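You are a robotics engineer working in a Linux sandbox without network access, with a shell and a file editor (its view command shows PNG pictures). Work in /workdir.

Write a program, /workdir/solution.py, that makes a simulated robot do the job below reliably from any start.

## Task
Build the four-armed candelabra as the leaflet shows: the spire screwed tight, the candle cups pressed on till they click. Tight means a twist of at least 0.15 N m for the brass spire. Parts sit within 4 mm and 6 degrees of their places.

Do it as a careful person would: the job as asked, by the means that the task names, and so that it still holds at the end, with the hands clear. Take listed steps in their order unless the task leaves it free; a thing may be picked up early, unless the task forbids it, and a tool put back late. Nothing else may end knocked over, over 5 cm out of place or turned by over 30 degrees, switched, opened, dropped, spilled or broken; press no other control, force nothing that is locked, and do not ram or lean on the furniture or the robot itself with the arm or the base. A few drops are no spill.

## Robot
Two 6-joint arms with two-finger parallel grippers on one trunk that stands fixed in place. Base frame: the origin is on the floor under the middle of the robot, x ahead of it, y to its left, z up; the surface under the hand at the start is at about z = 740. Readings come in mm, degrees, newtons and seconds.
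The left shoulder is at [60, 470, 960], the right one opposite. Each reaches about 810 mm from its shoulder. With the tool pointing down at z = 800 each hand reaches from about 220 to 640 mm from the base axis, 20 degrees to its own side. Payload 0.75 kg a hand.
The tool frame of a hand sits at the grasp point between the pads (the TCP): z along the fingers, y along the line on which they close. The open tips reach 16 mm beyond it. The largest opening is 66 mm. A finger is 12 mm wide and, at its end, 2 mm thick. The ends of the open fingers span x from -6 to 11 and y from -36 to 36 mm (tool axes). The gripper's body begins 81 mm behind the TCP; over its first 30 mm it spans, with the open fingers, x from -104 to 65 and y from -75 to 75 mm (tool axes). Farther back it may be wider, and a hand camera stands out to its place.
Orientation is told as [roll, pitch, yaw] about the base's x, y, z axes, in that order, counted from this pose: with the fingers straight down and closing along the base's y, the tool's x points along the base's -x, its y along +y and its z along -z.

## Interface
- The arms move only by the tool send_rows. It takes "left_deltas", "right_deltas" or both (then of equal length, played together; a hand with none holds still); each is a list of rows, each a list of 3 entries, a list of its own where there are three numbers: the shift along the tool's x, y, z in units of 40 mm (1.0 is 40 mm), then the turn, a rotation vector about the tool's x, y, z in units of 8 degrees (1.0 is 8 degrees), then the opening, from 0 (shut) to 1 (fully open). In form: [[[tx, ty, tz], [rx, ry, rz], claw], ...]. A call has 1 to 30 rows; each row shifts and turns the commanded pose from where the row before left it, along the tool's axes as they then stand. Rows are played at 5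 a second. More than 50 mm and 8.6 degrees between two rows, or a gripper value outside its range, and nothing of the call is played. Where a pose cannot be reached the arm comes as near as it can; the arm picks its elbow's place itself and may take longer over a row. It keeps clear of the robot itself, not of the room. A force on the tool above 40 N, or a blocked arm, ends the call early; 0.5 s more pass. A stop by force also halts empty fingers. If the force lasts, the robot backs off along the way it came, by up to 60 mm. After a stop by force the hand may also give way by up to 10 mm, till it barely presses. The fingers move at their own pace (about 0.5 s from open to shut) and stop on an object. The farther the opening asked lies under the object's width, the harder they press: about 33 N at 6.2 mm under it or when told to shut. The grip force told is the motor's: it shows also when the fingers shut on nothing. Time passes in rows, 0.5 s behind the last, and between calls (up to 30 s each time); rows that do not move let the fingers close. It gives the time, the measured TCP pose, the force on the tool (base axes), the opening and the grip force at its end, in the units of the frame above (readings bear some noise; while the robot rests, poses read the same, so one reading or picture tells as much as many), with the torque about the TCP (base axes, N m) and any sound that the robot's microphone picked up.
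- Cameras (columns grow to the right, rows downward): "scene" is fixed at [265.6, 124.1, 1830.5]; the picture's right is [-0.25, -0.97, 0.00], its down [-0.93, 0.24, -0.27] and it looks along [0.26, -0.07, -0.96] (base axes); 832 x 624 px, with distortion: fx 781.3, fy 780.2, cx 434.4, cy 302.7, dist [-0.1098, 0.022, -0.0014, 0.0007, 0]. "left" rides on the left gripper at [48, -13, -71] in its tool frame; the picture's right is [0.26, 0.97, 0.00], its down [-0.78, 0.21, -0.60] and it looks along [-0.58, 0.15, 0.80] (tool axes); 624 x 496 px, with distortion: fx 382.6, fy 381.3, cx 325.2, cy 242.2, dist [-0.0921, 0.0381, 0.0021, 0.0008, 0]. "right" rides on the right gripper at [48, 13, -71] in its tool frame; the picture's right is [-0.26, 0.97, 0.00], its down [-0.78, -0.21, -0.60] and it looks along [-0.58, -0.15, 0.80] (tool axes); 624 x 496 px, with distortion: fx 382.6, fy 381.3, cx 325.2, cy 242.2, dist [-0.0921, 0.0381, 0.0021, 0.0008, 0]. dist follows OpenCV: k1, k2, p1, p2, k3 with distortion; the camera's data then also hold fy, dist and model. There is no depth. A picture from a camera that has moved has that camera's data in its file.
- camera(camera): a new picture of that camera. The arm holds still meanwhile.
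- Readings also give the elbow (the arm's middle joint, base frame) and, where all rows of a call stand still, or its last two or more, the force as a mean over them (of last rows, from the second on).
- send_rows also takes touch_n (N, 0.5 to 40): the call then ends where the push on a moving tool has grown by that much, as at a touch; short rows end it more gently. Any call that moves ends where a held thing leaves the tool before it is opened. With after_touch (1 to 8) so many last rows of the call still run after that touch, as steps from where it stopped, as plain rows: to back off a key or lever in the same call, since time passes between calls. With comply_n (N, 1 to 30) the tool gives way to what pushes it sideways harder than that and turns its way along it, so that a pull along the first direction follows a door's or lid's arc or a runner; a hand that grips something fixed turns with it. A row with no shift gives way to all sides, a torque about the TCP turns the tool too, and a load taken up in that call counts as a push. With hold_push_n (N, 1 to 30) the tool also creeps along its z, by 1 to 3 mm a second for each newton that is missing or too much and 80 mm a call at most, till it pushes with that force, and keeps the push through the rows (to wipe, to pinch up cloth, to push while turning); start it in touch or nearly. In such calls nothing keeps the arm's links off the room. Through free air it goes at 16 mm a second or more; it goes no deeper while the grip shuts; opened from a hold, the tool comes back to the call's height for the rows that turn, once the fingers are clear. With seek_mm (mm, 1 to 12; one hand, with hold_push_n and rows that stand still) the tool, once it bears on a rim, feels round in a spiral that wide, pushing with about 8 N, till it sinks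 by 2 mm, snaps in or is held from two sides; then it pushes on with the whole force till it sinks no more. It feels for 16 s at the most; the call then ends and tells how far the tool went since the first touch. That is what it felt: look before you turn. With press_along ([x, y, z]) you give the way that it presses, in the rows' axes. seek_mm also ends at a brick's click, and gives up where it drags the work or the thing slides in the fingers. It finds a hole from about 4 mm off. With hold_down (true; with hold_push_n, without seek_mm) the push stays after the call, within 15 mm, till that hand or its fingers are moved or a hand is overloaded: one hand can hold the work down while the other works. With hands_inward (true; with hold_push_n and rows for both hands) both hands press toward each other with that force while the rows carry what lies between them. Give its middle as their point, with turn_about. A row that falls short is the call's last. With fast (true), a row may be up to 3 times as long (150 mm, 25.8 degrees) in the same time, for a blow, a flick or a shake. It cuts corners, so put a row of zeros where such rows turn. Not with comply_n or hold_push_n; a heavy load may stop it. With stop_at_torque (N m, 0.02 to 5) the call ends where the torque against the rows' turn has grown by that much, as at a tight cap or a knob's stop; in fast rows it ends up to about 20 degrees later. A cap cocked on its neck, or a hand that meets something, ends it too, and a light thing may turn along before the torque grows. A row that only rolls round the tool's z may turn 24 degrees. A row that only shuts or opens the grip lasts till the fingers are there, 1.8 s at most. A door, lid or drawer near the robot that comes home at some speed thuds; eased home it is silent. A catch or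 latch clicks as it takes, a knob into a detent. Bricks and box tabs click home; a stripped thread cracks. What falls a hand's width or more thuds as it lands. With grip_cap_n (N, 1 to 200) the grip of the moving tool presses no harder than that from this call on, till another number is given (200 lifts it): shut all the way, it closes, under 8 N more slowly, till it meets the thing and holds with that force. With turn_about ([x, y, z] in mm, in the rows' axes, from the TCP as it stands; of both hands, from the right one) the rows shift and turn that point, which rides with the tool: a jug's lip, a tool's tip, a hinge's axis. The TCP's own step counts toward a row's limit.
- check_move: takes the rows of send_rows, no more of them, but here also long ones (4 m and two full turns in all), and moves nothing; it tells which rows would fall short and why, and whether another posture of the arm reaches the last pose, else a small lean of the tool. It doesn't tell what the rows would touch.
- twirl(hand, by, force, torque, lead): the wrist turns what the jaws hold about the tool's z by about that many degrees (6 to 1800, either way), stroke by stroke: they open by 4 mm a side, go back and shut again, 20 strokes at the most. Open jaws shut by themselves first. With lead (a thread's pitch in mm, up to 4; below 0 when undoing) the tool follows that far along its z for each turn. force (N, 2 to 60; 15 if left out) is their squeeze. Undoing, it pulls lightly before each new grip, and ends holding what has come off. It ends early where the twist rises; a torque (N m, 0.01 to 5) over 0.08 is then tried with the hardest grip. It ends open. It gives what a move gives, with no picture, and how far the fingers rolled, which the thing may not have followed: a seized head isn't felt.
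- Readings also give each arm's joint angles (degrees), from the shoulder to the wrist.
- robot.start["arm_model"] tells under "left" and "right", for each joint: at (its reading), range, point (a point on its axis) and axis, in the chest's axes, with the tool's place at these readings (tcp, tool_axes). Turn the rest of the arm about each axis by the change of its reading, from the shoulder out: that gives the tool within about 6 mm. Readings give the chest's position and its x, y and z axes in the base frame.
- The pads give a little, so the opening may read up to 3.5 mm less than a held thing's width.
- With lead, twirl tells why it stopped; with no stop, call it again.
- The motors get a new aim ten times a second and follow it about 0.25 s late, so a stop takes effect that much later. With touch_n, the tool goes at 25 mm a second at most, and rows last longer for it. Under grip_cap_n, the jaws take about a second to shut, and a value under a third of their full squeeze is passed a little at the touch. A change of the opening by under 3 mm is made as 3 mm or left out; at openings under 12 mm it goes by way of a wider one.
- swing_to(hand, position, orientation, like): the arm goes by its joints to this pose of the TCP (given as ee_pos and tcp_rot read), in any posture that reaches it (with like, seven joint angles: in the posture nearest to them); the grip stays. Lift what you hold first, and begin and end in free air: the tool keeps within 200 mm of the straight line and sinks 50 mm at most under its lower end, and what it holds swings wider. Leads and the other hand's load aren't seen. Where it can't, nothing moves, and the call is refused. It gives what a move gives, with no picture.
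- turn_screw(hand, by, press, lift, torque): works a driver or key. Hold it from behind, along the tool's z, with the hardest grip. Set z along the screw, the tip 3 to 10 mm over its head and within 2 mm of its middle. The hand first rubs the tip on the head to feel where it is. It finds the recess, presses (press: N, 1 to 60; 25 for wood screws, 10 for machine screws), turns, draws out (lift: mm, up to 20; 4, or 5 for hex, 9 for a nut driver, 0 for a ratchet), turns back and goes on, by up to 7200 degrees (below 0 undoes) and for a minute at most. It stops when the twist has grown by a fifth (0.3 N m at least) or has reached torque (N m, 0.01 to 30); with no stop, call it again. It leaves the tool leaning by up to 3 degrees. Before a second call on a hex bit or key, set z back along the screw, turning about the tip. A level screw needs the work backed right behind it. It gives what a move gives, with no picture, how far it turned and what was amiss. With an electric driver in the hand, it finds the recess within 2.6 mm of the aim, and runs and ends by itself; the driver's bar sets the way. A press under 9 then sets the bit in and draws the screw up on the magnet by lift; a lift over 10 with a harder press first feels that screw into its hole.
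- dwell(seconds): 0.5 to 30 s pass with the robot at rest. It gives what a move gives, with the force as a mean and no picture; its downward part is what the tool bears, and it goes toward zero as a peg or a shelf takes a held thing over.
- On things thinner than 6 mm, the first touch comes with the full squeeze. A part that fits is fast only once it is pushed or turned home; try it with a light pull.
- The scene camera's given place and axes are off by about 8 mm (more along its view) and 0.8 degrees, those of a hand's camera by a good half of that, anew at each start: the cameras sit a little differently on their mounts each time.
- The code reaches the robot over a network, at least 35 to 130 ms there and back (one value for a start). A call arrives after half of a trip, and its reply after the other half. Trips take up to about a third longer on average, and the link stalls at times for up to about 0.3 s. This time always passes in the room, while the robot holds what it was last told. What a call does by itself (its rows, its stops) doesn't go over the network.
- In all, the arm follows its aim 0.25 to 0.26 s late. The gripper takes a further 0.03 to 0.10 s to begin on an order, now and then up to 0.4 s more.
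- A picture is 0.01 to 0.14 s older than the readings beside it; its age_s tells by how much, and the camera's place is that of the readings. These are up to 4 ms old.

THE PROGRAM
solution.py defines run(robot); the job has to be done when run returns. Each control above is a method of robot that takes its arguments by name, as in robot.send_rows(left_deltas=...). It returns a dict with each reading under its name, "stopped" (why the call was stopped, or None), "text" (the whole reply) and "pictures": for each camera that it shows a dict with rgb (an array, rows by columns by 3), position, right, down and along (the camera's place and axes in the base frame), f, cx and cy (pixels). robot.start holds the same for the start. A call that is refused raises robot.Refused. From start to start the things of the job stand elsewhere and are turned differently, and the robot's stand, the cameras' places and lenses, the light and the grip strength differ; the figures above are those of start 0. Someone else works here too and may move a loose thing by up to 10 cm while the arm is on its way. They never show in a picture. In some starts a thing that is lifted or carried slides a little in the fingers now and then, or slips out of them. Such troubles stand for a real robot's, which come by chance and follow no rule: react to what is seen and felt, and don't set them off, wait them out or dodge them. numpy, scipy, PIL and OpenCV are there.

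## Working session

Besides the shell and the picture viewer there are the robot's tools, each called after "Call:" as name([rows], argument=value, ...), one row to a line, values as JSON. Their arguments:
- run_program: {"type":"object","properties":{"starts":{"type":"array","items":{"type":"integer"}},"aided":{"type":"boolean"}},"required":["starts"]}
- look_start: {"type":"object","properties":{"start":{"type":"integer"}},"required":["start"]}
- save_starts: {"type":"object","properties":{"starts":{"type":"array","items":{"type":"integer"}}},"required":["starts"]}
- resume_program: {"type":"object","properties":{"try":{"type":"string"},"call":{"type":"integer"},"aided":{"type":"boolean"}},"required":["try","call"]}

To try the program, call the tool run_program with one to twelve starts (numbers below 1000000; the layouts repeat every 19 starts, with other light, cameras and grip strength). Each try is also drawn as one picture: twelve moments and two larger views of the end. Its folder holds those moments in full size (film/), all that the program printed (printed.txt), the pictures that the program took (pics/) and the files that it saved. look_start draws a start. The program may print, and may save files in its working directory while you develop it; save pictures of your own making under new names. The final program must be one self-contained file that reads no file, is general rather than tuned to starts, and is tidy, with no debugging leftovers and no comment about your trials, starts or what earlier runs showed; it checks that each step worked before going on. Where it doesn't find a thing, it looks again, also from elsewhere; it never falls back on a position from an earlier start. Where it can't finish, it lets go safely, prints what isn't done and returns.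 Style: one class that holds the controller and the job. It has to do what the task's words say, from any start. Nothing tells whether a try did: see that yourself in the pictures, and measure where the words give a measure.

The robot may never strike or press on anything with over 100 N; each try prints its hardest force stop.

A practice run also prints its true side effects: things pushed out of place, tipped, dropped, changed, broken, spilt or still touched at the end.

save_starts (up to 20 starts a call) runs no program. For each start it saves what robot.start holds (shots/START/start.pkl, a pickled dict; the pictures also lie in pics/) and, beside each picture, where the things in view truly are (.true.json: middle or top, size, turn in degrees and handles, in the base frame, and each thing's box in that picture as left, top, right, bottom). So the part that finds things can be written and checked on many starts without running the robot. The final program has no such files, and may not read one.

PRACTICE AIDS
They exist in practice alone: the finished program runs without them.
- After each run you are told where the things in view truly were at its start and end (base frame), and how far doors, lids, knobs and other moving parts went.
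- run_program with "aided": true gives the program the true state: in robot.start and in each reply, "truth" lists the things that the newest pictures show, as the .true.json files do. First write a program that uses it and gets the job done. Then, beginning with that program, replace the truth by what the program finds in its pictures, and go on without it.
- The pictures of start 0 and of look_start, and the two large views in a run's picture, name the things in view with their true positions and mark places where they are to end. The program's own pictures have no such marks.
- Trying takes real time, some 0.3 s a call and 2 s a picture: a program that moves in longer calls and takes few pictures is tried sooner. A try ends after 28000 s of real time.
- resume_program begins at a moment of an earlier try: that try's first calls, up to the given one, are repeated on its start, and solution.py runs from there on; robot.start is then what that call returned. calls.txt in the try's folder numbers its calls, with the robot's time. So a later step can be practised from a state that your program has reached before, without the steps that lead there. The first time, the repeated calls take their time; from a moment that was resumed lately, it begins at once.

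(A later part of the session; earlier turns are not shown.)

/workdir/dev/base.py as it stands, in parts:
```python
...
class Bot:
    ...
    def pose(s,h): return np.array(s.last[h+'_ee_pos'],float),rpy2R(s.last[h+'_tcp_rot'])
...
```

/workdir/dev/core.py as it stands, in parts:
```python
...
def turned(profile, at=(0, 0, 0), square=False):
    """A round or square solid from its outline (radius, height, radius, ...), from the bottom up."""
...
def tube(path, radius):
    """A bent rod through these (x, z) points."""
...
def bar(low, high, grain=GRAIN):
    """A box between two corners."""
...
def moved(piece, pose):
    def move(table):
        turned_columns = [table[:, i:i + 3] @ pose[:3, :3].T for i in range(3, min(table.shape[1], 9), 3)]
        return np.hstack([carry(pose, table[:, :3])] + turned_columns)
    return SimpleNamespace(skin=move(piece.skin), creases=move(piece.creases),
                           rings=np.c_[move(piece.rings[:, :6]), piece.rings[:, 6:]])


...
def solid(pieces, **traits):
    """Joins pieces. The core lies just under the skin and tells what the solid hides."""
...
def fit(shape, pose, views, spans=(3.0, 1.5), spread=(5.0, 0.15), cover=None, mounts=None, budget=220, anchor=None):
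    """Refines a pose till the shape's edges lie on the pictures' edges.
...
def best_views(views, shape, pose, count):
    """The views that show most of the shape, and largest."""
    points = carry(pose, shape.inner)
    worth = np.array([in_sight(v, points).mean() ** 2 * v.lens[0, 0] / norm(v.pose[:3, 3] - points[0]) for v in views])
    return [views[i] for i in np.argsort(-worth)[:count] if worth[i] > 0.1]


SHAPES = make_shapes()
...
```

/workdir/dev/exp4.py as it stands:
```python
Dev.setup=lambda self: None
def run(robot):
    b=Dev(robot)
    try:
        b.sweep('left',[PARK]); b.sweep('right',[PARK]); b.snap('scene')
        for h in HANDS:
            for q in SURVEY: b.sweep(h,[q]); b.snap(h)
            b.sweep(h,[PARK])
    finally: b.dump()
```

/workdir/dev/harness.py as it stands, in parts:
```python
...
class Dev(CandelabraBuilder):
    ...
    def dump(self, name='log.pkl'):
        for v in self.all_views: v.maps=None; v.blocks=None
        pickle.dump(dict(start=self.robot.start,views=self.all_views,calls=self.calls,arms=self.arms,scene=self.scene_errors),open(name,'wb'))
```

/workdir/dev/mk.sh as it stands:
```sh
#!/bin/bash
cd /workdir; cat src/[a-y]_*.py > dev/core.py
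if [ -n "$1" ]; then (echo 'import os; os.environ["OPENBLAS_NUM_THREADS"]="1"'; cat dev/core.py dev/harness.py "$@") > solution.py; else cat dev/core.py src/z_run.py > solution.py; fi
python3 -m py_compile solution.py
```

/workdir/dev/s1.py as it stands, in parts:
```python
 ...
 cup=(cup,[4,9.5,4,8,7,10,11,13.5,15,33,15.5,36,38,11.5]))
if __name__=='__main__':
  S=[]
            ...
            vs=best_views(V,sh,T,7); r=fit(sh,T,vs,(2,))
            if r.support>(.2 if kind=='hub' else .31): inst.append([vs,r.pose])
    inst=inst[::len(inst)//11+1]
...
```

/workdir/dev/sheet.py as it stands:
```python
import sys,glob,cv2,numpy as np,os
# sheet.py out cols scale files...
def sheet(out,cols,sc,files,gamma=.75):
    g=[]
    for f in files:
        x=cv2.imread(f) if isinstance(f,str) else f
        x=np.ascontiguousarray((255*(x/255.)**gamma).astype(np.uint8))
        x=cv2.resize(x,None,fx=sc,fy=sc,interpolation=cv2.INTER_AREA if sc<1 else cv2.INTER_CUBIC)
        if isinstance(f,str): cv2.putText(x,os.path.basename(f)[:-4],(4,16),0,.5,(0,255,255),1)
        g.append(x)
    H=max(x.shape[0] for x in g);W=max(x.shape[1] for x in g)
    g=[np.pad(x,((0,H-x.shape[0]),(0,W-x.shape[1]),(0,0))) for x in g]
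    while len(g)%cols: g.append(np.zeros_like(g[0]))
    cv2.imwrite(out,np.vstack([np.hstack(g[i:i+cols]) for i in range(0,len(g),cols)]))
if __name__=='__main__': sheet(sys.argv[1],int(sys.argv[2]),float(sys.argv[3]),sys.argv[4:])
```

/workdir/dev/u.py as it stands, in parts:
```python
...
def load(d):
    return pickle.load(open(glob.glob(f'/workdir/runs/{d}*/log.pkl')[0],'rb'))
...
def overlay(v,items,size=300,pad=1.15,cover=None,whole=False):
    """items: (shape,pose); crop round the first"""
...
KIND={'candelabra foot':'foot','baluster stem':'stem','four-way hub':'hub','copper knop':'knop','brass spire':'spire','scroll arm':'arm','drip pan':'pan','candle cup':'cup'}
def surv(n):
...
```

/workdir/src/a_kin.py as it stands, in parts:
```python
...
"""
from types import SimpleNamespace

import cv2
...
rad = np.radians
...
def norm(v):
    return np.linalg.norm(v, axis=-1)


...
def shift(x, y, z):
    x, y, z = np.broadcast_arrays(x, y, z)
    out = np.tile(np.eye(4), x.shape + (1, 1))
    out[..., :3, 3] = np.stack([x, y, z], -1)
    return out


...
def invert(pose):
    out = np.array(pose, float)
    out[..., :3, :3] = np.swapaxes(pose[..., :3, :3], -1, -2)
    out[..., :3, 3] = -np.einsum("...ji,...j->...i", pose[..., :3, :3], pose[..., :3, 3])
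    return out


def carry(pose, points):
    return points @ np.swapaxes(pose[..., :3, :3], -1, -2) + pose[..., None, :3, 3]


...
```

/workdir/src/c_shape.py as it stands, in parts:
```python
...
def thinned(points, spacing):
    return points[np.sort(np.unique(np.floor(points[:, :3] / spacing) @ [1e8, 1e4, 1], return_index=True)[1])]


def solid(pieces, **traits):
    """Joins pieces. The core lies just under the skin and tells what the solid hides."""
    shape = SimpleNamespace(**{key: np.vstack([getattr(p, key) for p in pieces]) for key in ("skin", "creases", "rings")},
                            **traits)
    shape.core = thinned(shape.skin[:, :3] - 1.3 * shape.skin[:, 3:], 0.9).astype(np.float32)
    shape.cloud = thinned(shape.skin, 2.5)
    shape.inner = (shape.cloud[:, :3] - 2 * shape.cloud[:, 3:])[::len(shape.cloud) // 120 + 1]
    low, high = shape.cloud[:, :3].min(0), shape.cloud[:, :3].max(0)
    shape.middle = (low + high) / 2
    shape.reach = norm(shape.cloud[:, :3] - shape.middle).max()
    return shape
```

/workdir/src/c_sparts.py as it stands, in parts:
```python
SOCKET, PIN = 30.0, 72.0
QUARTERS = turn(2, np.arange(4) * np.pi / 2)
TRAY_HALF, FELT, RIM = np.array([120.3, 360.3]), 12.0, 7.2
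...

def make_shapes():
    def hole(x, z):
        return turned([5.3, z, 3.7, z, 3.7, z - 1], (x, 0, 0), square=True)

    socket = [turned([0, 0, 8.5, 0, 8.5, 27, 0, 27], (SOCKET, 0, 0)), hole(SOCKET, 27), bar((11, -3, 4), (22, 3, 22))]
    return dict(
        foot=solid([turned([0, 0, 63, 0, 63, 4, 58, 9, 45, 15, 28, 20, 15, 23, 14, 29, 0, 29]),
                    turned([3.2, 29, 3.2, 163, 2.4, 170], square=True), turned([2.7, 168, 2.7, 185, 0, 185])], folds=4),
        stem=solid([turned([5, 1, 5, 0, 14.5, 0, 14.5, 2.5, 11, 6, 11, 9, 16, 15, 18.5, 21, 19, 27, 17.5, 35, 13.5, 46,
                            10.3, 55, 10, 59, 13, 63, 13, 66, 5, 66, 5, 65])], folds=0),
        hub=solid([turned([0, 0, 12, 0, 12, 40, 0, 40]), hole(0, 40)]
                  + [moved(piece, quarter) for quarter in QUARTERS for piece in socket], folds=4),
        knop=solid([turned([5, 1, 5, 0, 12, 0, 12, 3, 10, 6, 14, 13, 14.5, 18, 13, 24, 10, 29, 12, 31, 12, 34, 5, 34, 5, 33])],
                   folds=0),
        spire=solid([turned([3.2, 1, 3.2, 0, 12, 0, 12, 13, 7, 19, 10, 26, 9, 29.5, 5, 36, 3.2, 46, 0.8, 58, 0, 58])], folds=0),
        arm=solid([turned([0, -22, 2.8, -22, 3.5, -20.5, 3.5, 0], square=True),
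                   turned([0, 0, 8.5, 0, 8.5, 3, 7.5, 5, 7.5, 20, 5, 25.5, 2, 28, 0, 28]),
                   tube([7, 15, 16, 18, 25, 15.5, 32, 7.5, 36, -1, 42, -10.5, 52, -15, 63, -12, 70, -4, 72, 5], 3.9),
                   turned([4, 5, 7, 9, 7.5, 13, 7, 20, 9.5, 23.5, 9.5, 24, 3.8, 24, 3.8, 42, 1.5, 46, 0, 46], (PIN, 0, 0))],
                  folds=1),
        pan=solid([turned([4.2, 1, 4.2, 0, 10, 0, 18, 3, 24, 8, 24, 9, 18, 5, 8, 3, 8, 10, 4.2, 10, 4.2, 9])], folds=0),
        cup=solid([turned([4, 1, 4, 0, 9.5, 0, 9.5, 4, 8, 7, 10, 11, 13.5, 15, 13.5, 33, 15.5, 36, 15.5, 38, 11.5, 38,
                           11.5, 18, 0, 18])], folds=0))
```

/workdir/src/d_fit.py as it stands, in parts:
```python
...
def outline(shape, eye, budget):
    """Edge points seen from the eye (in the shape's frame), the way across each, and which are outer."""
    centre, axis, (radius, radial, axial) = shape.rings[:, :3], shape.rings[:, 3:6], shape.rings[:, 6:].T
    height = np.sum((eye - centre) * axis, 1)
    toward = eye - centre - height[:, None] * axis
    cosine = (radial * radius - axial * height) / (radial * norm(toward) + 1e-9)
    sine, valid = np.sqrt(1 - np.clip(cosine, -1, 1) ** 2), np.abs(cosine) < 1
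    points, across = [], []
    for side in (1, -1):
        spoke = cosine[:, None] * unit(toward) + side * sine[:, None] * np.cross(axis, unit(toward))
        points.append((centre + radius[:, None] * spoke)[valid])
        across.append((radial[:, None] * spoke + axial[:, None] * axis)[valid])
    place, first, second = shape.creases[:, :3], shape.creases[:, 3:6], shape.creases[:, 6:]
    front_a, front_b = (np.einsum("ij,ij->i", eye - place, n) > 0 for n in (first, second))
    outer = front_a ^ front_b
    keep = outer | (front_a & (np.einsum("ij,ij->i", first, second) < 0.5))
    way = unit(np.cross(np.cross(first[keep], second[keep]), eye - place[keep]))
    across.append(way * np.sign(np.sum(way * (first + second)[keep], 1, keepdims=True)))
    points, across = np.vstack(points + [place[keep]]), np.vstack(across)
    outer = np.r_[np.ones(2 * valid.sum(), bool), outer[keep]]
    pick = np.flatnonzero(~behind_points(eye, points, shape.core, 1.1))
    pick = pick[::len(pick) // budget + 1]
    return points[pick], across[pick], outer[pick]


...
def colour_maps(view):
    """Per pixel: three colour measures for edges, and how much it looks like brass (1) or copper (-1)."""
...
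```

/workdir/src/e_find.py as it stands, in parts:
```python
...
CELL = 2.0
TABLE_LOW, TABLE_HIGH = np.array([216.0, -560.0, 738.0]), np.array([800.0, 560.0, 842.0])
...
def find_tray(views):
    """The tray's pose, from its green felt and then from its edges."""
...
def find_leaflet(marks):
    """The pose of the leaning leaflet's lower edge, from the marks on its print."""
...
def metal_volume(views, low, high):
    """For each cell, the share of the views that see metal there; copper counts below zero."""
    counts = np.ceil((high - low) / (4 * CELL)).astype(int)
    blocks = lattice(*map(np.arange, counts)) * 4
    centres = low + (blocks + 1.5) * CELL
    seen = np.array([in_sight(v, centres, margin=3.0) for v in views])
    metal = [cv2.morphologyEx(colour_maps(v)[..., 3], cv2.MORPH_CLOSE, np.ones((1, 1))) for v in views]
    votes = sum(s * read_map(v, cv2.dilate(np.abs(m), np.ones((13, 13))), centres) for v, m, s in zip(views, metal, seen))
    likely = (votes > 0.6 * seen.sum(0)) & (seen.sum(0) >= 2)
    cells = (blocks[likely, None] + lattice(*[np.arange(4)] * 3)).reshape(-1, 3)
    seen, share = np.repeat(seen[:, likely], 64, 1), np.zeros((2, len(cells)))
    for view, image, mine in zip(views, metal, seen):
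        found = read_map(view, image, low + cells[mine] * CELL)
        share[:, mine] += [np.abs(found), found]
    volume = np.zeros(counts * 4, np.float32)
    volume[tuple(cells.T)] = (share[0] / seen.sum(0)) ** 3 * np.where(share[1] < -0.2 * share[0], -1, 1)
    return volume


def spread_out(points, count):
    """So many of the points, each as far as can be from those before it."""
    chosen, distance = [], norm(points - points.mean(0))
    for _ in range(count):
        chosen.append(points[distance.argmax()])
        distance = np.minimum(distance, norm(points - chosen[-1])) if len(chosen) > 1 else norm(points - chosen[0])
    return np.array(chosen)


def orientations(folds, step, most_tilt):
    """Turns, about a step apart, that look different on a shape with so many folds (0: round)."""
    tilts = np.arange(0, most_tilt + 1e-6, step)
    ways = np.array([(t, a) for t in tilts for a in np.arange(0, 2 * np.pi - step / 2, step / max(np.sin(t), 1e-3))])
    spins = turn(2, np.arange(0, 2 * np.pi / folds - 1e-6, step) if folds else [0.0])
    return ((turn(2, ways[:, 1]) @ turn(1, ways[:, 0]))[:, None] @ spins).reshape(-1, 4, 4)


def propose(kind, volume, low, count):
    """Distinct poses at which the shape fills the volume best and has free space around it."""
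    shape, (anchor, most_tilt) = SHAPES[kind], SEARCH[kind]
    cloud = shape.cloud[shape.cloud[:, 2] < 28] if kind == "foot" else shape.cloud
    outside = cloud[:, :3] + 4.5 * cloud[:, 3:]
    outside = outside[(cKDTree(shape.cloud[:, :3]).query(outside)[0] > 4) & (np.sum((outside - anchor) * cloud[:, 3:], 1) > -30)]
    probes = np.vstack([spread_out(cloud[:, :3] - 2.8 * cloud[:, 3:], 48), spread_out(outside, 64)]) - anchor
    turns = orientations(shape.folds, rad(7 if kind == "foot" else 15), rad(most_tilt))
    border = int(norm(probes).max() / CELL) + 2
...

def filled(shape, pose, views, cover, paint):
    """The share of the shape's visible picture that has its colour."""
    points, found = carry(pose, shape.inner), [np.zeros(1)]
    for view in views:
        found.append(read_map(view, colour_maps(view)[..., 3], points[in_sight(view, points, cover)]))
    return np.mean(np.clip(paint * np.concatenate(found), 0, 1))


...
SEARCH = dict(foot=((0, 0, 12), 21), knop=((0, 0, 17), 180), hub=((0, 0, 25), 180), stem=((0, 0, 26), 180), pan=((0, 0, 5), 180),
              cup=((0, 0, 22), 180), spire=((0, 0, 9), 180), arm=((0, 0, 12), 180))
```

```bash
cd /workdir && sed -i "s/(.2 if kind=='hub' else .31)/(.2 if kind in('hub','foot') else .28)/" dev/s1.py && python3 dev/s1.py foot cup | grep -v ^sd; python3 - <<'E'
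s=open('src/c_sparts.py').read()
a=s.index('def make_shapes')
s=s[:a].replace("SOCKET, PIN = 30.0, 72.0","SOCKET, PIN = 29.0, 72.0")+'''def make_shapes():
    def hole(x, z, half):
        return turned([half + 1, z, half, z, half, z - 1], (x, 0, 0), square=True)

    socket = [turned([0, 0, 9.3, 0, 9.3, 25, 0, 25], (SOCKET, 0, 0)), hole(SOCKET, 25, 4.2), bar((12, -3, 4), (20.5, 3, 21))]
    return dict(
        foot=solid([turned([0, 0, 62, 0, 62, 4.5, 57.5, 8.5, 45, 15, 28, 20, 14.5, 23, 14.3, 30, 0, 30]),
                    turned([3.1, 30, 3.1, 163, 2.4, 170], square=True), turned([2.7, 168, 2.7, 184.5, 0, 184.5])], folds=4),
        stem=solid([turned([5, 1, 5, 0, 14, 0, 14.3, 3, 10.8, 5.8, 10.1, 9.7, 15.3, 15, 18, 21.3, 18.7, 27.7, 17, 34.8, 12.9, 45.8,
                            9.8, 55, 9.8, 59, 12.6, 63.5, 13.4, 66, 5, 66, 5, 65])], folds=0),
        hub=solid([turned([0, 0, 12.4, 0, 12.4, 38, 0, 38]), hole(0, 38, 3.7)]
                  + [moved(piece, quarter) for quarter in QUARTERS for piece in socket], folds=4),
        knop=solid([turned([4.9, 1, 4.9, 0, 12, 0, 12, 3.4, 10, 6, 13.7, 12.7, 14.1, 16.5, 11.6, 24.6, 9.4, 29, 11.9, 31, 11.9, 33,
                            4.9, 33, 4.9, 32])], folds=0),
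        spire=solid([turned([3.4, 1, 3.4, 0, 11.2, 0, 11.2, 14, 6.3, 19.7, 9.3, 26.3, 8.5, 29, 4.2, 36, 2.9, 46, 0.7, 58, 0, 58])],
                    folds=0),
        arm=solid([turned([0, -22, 3.1, -22, 4, -20.5, 4, 0], square=True),
                   turned([0, 0, 7, 0, 7, 3.5, 6.5, 5.5, 6.5, 20.4, 4.4, 25, 1.5, 27.7, 0, 27.7]),
                   tube([6, 14.8, 16, 18.1, 25, 14.1, 30.1, 6.6, 33.9, -2, 41.2, -11.6, 52, -15, 62.4, -11.2, 69.5, -3.7, 72, 4.7], 3.5),
                   turned([3.5, 4.7, 6.7, 9, 6.8, 20, 9.4, 24, 9.4, 24.6, 3.5, 24.6, 3.5, 42, 1.3, 45.4, 0, 45.4], (PIN, 0, 0))],
                  folds=1),
        pan=solid([turned([4.3, 1, 4.3, 0, 10, 0, 18, 3, 24.1, 8.5, 24.1, 9, 18, 5, 7.9, 3, 7.9, 10, 4.3, 10, 4.3, 9])], folds=0),
        cup=solid([turned([4.4, 1, 4.4, 0, 8.8, 0, 8.8, 3.6, 6.8, 6.9, 7.8, 12.4, 12, 16, 12.3, 33.2, 15.6, 37.3, 15.6, 38, 11.6, 38,
                           11.6, 18, 0, 18])], folds=0))
'''
open('src/c_sparts.py','w').write(s)
E
dev/mk.sh dev/exp4.py; cat > dev/s2.py <<'E'
from u import *
ims=[]
for n,kinds in ((19,'cup'),(20,'cup'),(21,'foot'),(20,'foot')):
    L,b=surv(n); V=L['views']; D=pickle.load(open(f'surv/{n}_det.pkl','rb'))[0]
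    c=[fit(SHAPES[k],T,best_views(V,SHAPES[k],T,7),(3,2)) for k,T in D if k==kinds]; c=[r for r in c if r.support>.25 and (kinds=='foot' or abs(r.pose[2,2])<.5)]; r=c[0]; print(r.support,r.pose[:3,2])
    ims+=[overlay(v,[(SHAPES[kinds],r.pose)],420) for v in best_views(V,SHAPES[kinds],r.pose,4)]
sheet('view/a.png',4,1,ims,gamma=1)
E
python3 dev/s2.py
```

```text
foot 9
[61.9, 2.8, 56.7, 7.2, 15.0, 20.0, 15.1, 23.0, 15.2, 28.6, 3.5, 162.7, 169.7, 2.9, 183.6] 0.3821359561396381 5.388148784637451
cup 7
[4.8, 8.7, 3.6, 6.9, 7.0, 7.6, 12.2, 12.2, 16.5, 33.3, 15.6, 37.7, 38.0, 11.6] 0.39657788810816497 2.1034328937530518
0.36590695579767685 [1.  0.2 0.2]
0.3871391029322208 [1.  0.  0.2]
0.3550856786596172 [ 0. -0.  1.]
0.3547293187165838 [-0.  0.  1.]
```

View /workdir/view/a.png

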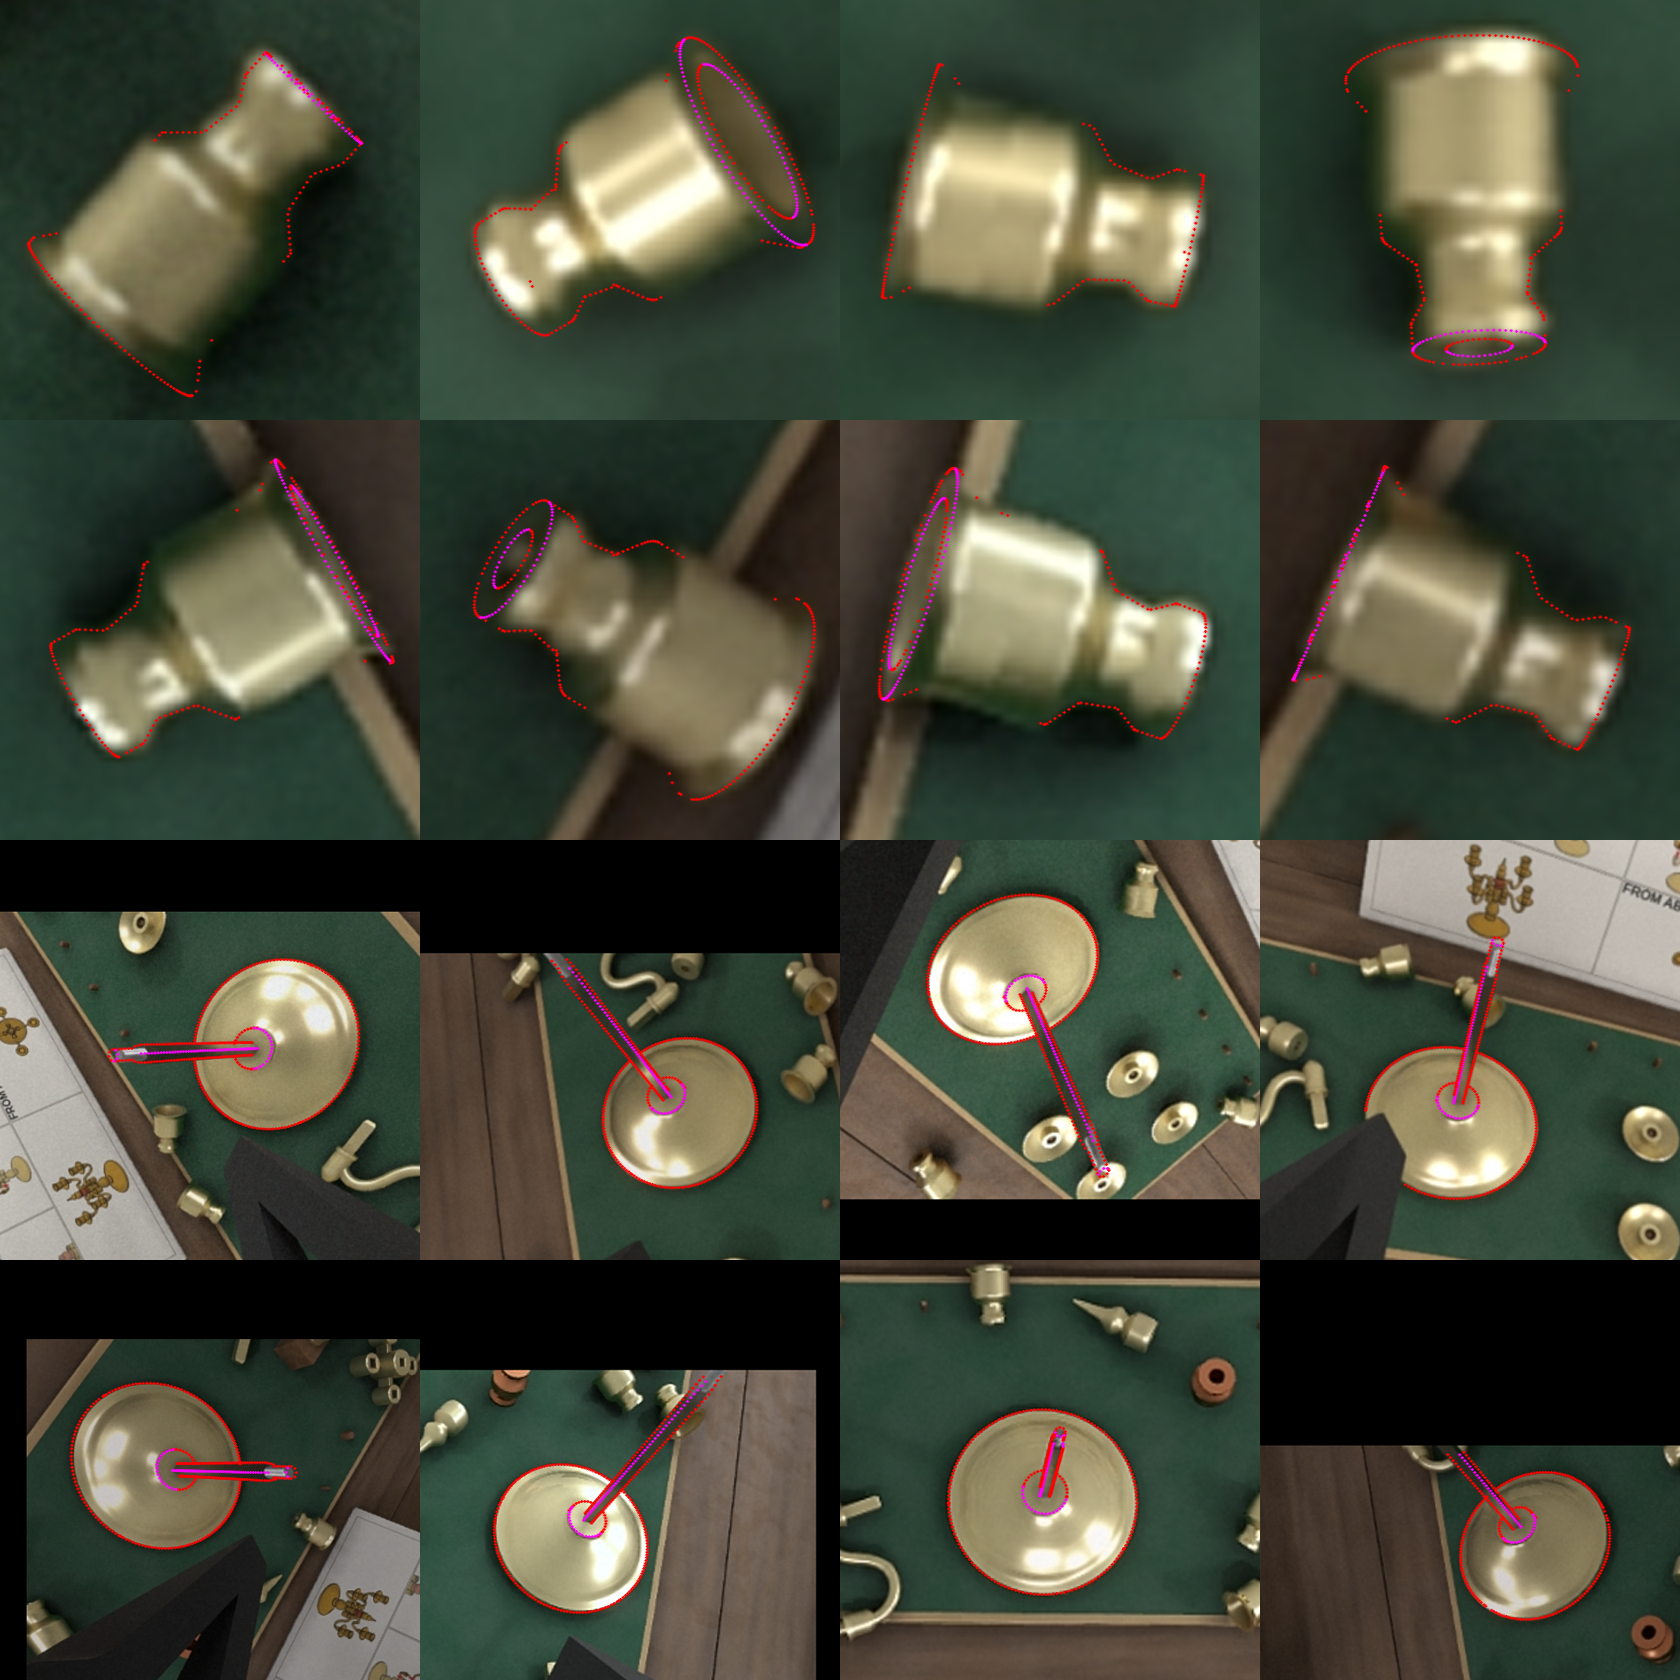

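```bash
cd /workdir && python3 - <<'E'
s=open('src/c_sparts.py').read()
a=s.index("        cup=solid(")
s=s[:a]+'''        cup=solid([turned([4.5, 1, 4.5, 0, 8.8, 0, 8.8, 3.6, 6.9, 7, 7.6, 12.2, 12.4, 16.5, 12.7, 33.3, 15.6, 37.3, 15.6, 38, 11.6, 38,
                           10.3, 33, 10, 19, 0, 19])], folds=0))
'''
s=s.replace("""turned([0, 0, 62, 0, 62, 4.5, 57.5, 8.5, 45, 15, 28, 20, 14.5, 23, 14.3, 30, 0, 30]),
                    turned([3.1, 30, 3.1, 163, 2.4, 170], square=True), turned([2.7, 168, 2.7, 184.5, 0, 184.5])], folds=4)""",
"""turned([0, 0, 62, 0, 62, 3.3, 57, 7.5, 45, 14, 28, 20, 15, 23, 15, 29, 0, 29]),
                    turned([3.4, 29, 3.4, 163, 2.4, 170], square=True), turned([2.9, 168, 2.9, 184, 0, 184])], folds=4)""")
open('src/c_sparts.py','w').write(s)
s=open('src/d_fit.py').read()
s=s.replace("    outer = np.r_[np.ones(2 * valid.sum(), bool), outer[keep]]\n","    outer = np.r_[np.ones(2 * valid.sum(), bool), outer[keep]] & ((points[:, 2] < 30) | (shape.reach < 80))\n")
open('src/d_fit.py','w').write(s)

s=open('src/e_find.py').read()
a=s.index("def propose"); b=s.index("def filled")
s=s[:a]+'''@cache
def template(kind):
    """Probes inside and around a shape, in many orientations, and the weight of each."""
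    shape, (anchor, most_tilt) = SHAPES[kind], SEARCH[kind]
    cloud, tree = shape.cloud[shape.cloud[:, 2] < (28 if kind == "foot" else 99)], cKDTree(shape.cloud[:, :3])
    exposed = np.all([tree.query(cloud[:, :3] + d * cloud[:, 3:])[0] > 0.85 * d for d in (4.5, 9)], 0)
    around = spread_out(cloud[exposed], 96)
    inside = spread_out(cloud, 48)
    probes = np.vstack([inside[:, :3] - 2.2 * inside[:, 3:], around[:, :3] + 4.5 * around[:, 3:]]) - anchor
    turns = orientations(shape.folds, rad(7 if kind == "foot" else 15), rad(most_tilt))
    sideways = np.clip(1.05 - 1.4 * np.abs(turns[:, 2, :3] @ around[:, 3:].T), 0.02, 1)
    weights = np.hstack([np.full((len(turns), 48), 1 / 48), -0.8 * sideways / sideways.sum(1, keepdims=True)])
    return turns @ shift(*-np.array(anchor)), np.rint(carry(turns, probes) / CELL).astype(np.int32), weights.T.astype(np.float32)


def propose(kind, volume, low, count):
    """Distinct poses at which the shape fills the volume best and has free space around it."""
    shape, (turns, probes, weights) = SHAPES[kind], template(kind)
    border = np.abs(probes).max() + 1
    field = np.pad((np.clip(volume, 0, 1) * 50).astype(np.uint8), border)
    offsets = (probes @ field.strides).T.astype(np.int32)
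    cells = 2 * np.argwhere(ndimage.uniform_filter(volume, 3)[::2, ::2, ::2] > 0.4)
    seeds, field = ((cells + border) @ field.strides).astype(np.int32), field.ravel()
    if not len(seeds):
        return []
    first = sum(field[seeds[:, None] + offsets[k]] for k in range(5))
    tally = np.cumsum(np.bincount(first.ravel(), minlength=256)[::-1])[::-1]
    seed, way = np.nonzero(first >= max(50, np.argmax(tally < 500000) - 1))
    score = sum(field[seeds[seed] + offset[way]] * weight[way] for offset, weight in zip(offsets, weights)) / 50
    order, poses = np.argsort(-score)[:40000], []
    found, score = shift(*(low + cells[seed[order]] * CELL).T) @ turns[way[order]], score[order]
    marks = [[0, 0, -22], [0, 0, 28], [PIN, 0, 45]] if kind == "arm" else [[0, 0, 0], [0, 0, 40]]
    places, middles = carry(found, np.array(marks)), carry(found, shape.middle[None])[:, 0]
    while len(poses) < count and len(score) and score.max() > 0.08:
        best = score.argmax()
        poses.append(found[best])
        score[norm(places - places[best]).max(1) < 17] = 0
        score[norm(middles - middles[best]) < 20] *= 0.75
    return poses


def carve(volume, low, shape, pose, margin):
    """Empties the cells in and near a shape."""
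    points, cells = carry(pose, shape.cloud[:, :3]), np.argwhere(volume)
    cells = cells[norm(low + cells * CELL - points.mean(0)) < 2 * shape.reach]
    distance, nearest = cKDTree(points).query(low + cells * CELL)
    inside = np.sum((low + cells * CELL - points[nearest]) * (shape.cloud[nearest, 3:] @ pose[:3, :3].T), 1) < 0
    volume[tuple(cells[(distance < margin) | (inside & (distance < 20))].T)] = 0


def overlap(a, b):
    """The share of the smaller part that runs through the other."""
    a, b = sorted((a, b), key=lambda part: len(SHAPES[part.kind].cloud))
    points, cloud = carry(invert(b.pose) @ a.pose, SHAPES[a.kind].inner), SHAPES[b.kind].cloud
    distance, nearest = cKDTree(cloud[:, :3]).query(points)
    return np.mean((np.sum((points - cloud[nearest, :3]) * cloud[nearest, 3:], 1) < 0) & (distance < 15) | (distance < 2))


def cover_of(parts):
    return np.vstack([np.zeros((0, 3))] + [carry(p.pose, SHAPES[p.kind].screen) for p in parts]).astype(np.float32)


def judge(kind, pose, views, cover, spans=(5, 3, 2), budget=110):
    """A part fitted from this guess, with a merit that tells how well it explains the pictures."""
    shape = SHAPES[kind]
    views = best_views(views, shape, pose, 6)
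    cover = cover[norm(cover[:, :2] - pose[:2, 3]) < 200]
    part = fit(shape, pose, views, spans, (6.0, 0.25), cover, budget=budget)
    part.kind, part.edges = kind, None
    part.merit = part.support * min(1, part.count / 150) * min(1, filled(shape, part.pose, views, cover, PAINT[kind]) / 0.75)
    return part


def find_parts(views, wanted, volume, low, known):
    """Looks for so many parts of each kind in the volume, apart from the known things."""
    found = []
    for part in known:
        carve(volume, low, SHAPES[part.kind], part.pose, 4)
    for kinds in [("foot", "knop")] + 3 * [tuple(wanted)]:
        missing = {kind: wanted.get(kind, 0) - sum(p.kind == kind for p in found) for kind in kinds}
        cover, pool = cover_of(known + found), []
        for kind in (kind for kind in kinds if missing[kind]):
            guesses = propose(kind, PAINT[kind] * volume, low, 4 + 3 * missing[kind])
            rough = sorted((judge(kind, pose, views, cover, (5, 3), 70) for pose in guesses), key=lambda p: -p.merit)
            pool += [judge(kind, p.pose, views, cover, (3, 2)) for p in rough[:1 + 2 * missing[kind]]]
        for part in sorted(pool, key=lambda p: -p.merit):
            if missing[part.kind] and part.merit > LEAST_MERIT and all(overlap(part, p) < 0.12 for p in known + found):
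                found.append(part)
                missing[part.kind] -= 1
                carve(volume, low, SHAPES[part.kind], part.pose, 9 if part.kind == "foot" else 4)
    return found


'''+s[b:]
s=s.replace('''def spread_out(points, count):
    """So many of the points, each as far as can be from those before it."""
    chosen, distance = [], norm(points - points.mean(0))
    for _ in range(count):
        chosen.append(points[distance.argmax()])
        distance = np.minimum(distance, norm(points - chosen[-1])) if len(chosen) > 1 else norm(points - chosen[0])
    return np.array(chosen)''','''def spread_out(points, count):
    """So many of the points, each as far as can be from those before it."""
    chosen, distance = [], norm(points - points.mean(0)) + 1000
    for _ in range(count):
        chosen.append(points[distance.argmax()])
        distance = np.minimum(distance, norm(points - chosen[-1]))
    return np.array(chosen)''')
s=s.replace("    metal = [cv2.morphologyEx(colour_maps(v)[..., 3], cv2.MORPH_CLOSE, np.ones((1, 1))) for v in views]\n","    metal = [colour_maps(v)[..., 3] for v in views]\n")
s+='''PAINT = dict.fromkeys(SEARCH, 1) | {"knop": -1}
COUNT = dict(foot=1, stem=1, hub=1, knop=1, spire=1, arm=4, pan=4, cup=4)
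LEAST_MERIT = 0.26
'''
open('src/e_find.py','w').write(s)
s=open('src/c_shape.py').read()
s=s.replace("    shape.cloud = thinned(shape.skin, 2.5)\n","    shape.cloud, shape.screen = thinned(shape.skin, 2.5), thinned(shape.core, 2.0)\n")
open('src/c_shape.py','w').write(s)
s=open('src/a_kin.py').read()
s=s.replace("from types import SimpleNamespace\n","from functools import cache\nfrom types import SimpleNamespace\n")
open('src/a_kin.py','w').write(s)
E
dev/mk.sh dev/exp4.py; cat > dev/f2.py <<'E'
from u import *
def detect(V,marks):
    tr=find_tray(V); lf=find_leaflet(marks); vol=metal_volume(V,TABLE_LOW,TABLE_HIGH)
    cells=np.argwhere(vol!=0); P=TABLE_LOW+cells*CELL; a=carry(invert(lf),P); c=carry(invert(tr.pose),P)
    bad=((a[:,0]>.57*a[:,2]-4)&(np.abs(a[:,1])<230))|(c[:,2]<np.where((np.abs(c[:,:2])<TRAY_HALF).all(1),FELT,0)-1)
    vol[tuple(cells[bad].T)]=0
    return find_parts(V,COUNT,vol,TABLE_LOW,[]),tr,lf
if __name__=='__main__':
  for n in map(int,sys.argv[1:]):
    L,b=surv(n); V=L['views']; t=time.time(); out,tr,lf=detect(V,L['marks']); s=f'{n} {time.time()-t:.0f}s n={len(out)} '
    f=[r for r in out if r.kind=='knop']; off=carry(f[0].pose,SHAPES['knop'].middle[None])[0]-[t['centre'] for t in L['truth'] if 'knop' in t['name']][0]; s+=str(off)
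    for r in sorted(out,key=lambda r:list(COUNT).index(r.kind)):
        c=carry(r.pose,SHAPES[r.kind].middle[None])[0]; d=min([norm(c-off-t['centre']) for t in L['truth'] if KIND.get(t['name'])==r.kind]+[99])
        s+=f' {r.kind[:2]}{r.merit*100:.0f}'+(f'!{d:.0f}' if d>5 else '')
    print(s,flush=True); pickle.dump(([(r.kind,r.pose) for r in out],tr.pose,lf),open(f'surv/{n}_det.pkl','wb'))
E
(python3 dev/f2.py 19 20 21 22 23 & python3 dev/f2.py 24 25 26 27 28; wait)
```

```text
19 18s n=17 [ 1.2 -3.4  4.4] fo32 st51 hu45 kn45 sp55 ar50 ar46 ar46 ar43 pa66!5 pa59!7 pa58 pa54!7 cu45 cu43!99 cu36 cu34
24 18s n=17 [  9.  -10.2   2.2] fo35 st38!5 hu31!6 kn41 sp50 ar45 ar39 ar39 ar38 pa56!9 pa56!9 pa55!8 pa52!7 cu39!5 cu36!7 cu33!79 cu29
20 17s n=17 [ 0.5 -4.   5.2] fo27 st30 hu50 kn46 sp51 ar57 ar54 ar52 ar43 pa61!6 pa58!8 pa58!6 pa57 cu40 cu40!51 cu33 cu30
25 17s n=17 [ 0.2 -0.6  1.8] fo33 st39 hu39 kn39 sp44 ar45 ar43 ar42 ar40 pa58!7 pa54!7 pa53!6 pa52 cu39 cu28!99 cu26 cu34
26 17s n=17 [-1.   1.3 -1.5] fo40 st45 hu39 kn46 sp54 ar51 ar50 ar46 ar44 pa59!6 pa56!6 pa56!6 pa53!6 cu36 cu34 cu28 cu39!99
21 18s n=17 [-5.4  2.6 -1.8] fo40 st48 hu34!14 kn45 sp50 ar50 ar50 ar47 ar42 pa61!6 pa60!6 pa58!7 pa57!6 cu38 cu36!99 cu34 cu34
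27 16s n=17 [ 0.2 -3.9  0.9] fo35 st48 hu44 kn40 sp46 ar52 ar51 ar47 ar44 pa58!8 pa55!7 pa54!8 pa51!7 cu32 cu31!7 cu31 cu40!99
22 18s n=16 [ 2.1 -1.9  1.7] fo38 st44 hu44 kn46 sp59 ar49 ar49 ar46 ar46 pa57!9 pa55!9 pa53!8 pa53!7 cu37 cu37 cu26
28 17s n=17 [-6.9 -0.9 -3.1] fo33 st52 hu46 kn49 sp60 ar53 ar46 ar43 ar42 pa59!8 pa59!8 pa58!8 pa57!8 cu33 cu30 cu36!99 cu32
23 17s n=17 [-1.6 -2.  -3.1] fo31!6 st51 hu46 kn44 sp46 ar51 ar50 ar42 ar40 pa57!9 pa56!8 pa56!8 pa54!8 cu44 cu34 cu31 cu31!86
```

```bash
cd /workdir && python3 - <<'E'
import sys; sys.path.insert(0,'dev')
from u import *
for n in (19,21,22):
    L,b=surv(n); D,tr,lf=pickle.load(open(f'surv/{n}_det.pkl','rb'))
    for t in L['truth']:
        if n==19 and t['name'] in('drip pan','candle cup','candelabra foot') or n==21 and 'hub' in t['name'] or n==22 and 'cup' in t['name']: print({k:v for k,v in t.items() if k!='box'})
    for k,T in D:
        if (n==19 and k in('pan','foot')) or (n==21 and k=='hub') or (n==22 and k=='cup'): print(k,(invert(tr)@T)[:3,3],T[:3,3],T[:3,2]*57)
E
cat > dev/show.py <<'E'
from u import *
n=int(sys.argv[1]); L,b=surv(n); V=L['views']; D,tr,lf=pickle.load(open(f'surv/{n}_det.pkl','rb')); ims=[]
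for k,T in D:
    if k in sys.argv[2].split(','): ims+=[overlay(v,[(SHAPES[k],T)],300,1.4) for v in best_views(V,SHAPES[k],T,6)]
sheet('view/a.png',6,1,ims,gamma=1)
E
python3 dev/show.py 21 hub,cup
```

```text
{'name': 'candelabra foot', 'centre': [481.0, 10.0, 845.0], 'size': [126.0, 126.0, 185.0], 'yaw': -88.0, 'tilt': 0, 'foot_top_z': [752.0, 937.0]}
{'name': 'drip pan', 'centre': [451.0, -181.0, 765.0], 'size': [48.0, 48.0, 10.0], 'yaw': -88.0, 'tilt': 0, 'foot_top_z': [760.0, 770.0]}
{'name': 'drip pan', 'centre': [453.0, -271.0, 765.0], 'size': [48.0, 48.0, 10.0], 'yaw': -88.0, 'tilt': 0, 'foot_top_z': [760.0, 770.0]}
{'name': 'drip pan', 'centre': [536.0, -179.0, 765.0], 'size': [48.0, 48.0, 10.0], 'yaw': -88.0, 'tilt': 0, 'foot_top_z': [760.0, 770.0]}
{'name': 'drip pan', 'centre': [538.0, -269.0, 765.0], 'size': [48.0, 48.0, 10.0], 'yaw': -88.0, 'tilt': 0, 'foot_top_z': [760.0, 770.0]}
{'name': 'candle cup', 'centre': [541.0, -111.0, 765.0], 'size': [31.0, 31.0, 38.0], 'yaw': -99.0, 'tilt': 78, 'foot_top_z': [740.0, 789.0]}
{'name': 'candle cup', 'centre': [616.0, -187.0, 771.0], 'size': [31.0, 31.0, 38.0], 'yaw': -88.0, 'tilt': 0, 'foot_top_z': [752.0, 790.0]}
{'name': 'candle cup', 'centre': [474.0, -96.0, 765.0], 'size': [31.0, 31.0, 38.0], 'yaw': -173.0, 'tilt': 78, 'foot_top_z': [740.0, 789.0]}
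foot [-45.2  -0.3  17.5] [482.7   6.4 759.5] [-0.6 -0.  57. ]
pan [ -80.1 -189.8   38.3] [ 451.5 -183.8  779.8] [  0.    0.6 -57. ]
pan [   4.8 -279.4   39.2] [ 538.2 -271.7  781. ] [  1.2  -0.3 -57. ]
pan [ -80.1 -279.7   21. ] [ 453.4 -273.6  762.4] [-0.1  0.3 57. ]
pan [   4.7 -189.8   39.5] [ 536.3 -182.1  781.4] [  1.5   0.9 -57. ]
{'name': 'four-way hub', 'centre': [464.0, 363.0, 771.0], 'size': [77.0, 77.0, 40.0], 'yaw': 174.0, 'tilt': 18, 'foot_top_z': [738.0, 803.0]}
hub [-60.6 368.6  37.3] [458.2 366.3 774.7] [  0.1 -17.  -54.4]
{'name': 'candle cup', 'centre': [676.0, -138.0, 752.0], 'size': [31.0, 31.0, 38.0], 'yaw': 5.0, 'tilt': 78, 'foot_top_z': [728.0, 777.0]}
{'name': 'candle cup', 'centre': [640.0, -56.0, 765.0], 'size': [31.0, 31.0, 38.0], 'yaw': 175.0, 'tilt': 78, 'foot_top_z': [744.0, 785.0]}
{'name': 'candle cup', 'centre': [626.0, -313.0, 765.0], 'size': [31.0, 31.0, 38.0], 'yaw': 11.0, 'tilt': 78, 'foot_top_z': [745.0, 784.0]}
cup [ 97.9 -49.7  20.2] [623.7 -65.5 761.6] [51.7 20.1 13.2]
cup [ 143.3 -109.2    8.8] [ 670.6 -123.7  750.1] [ 19.8 -52.   12.4]
cup [ 112.3 -299.8   22.2] [ 644.4 -315.2  762.9] [-55.7  -4.2  11.5]
```

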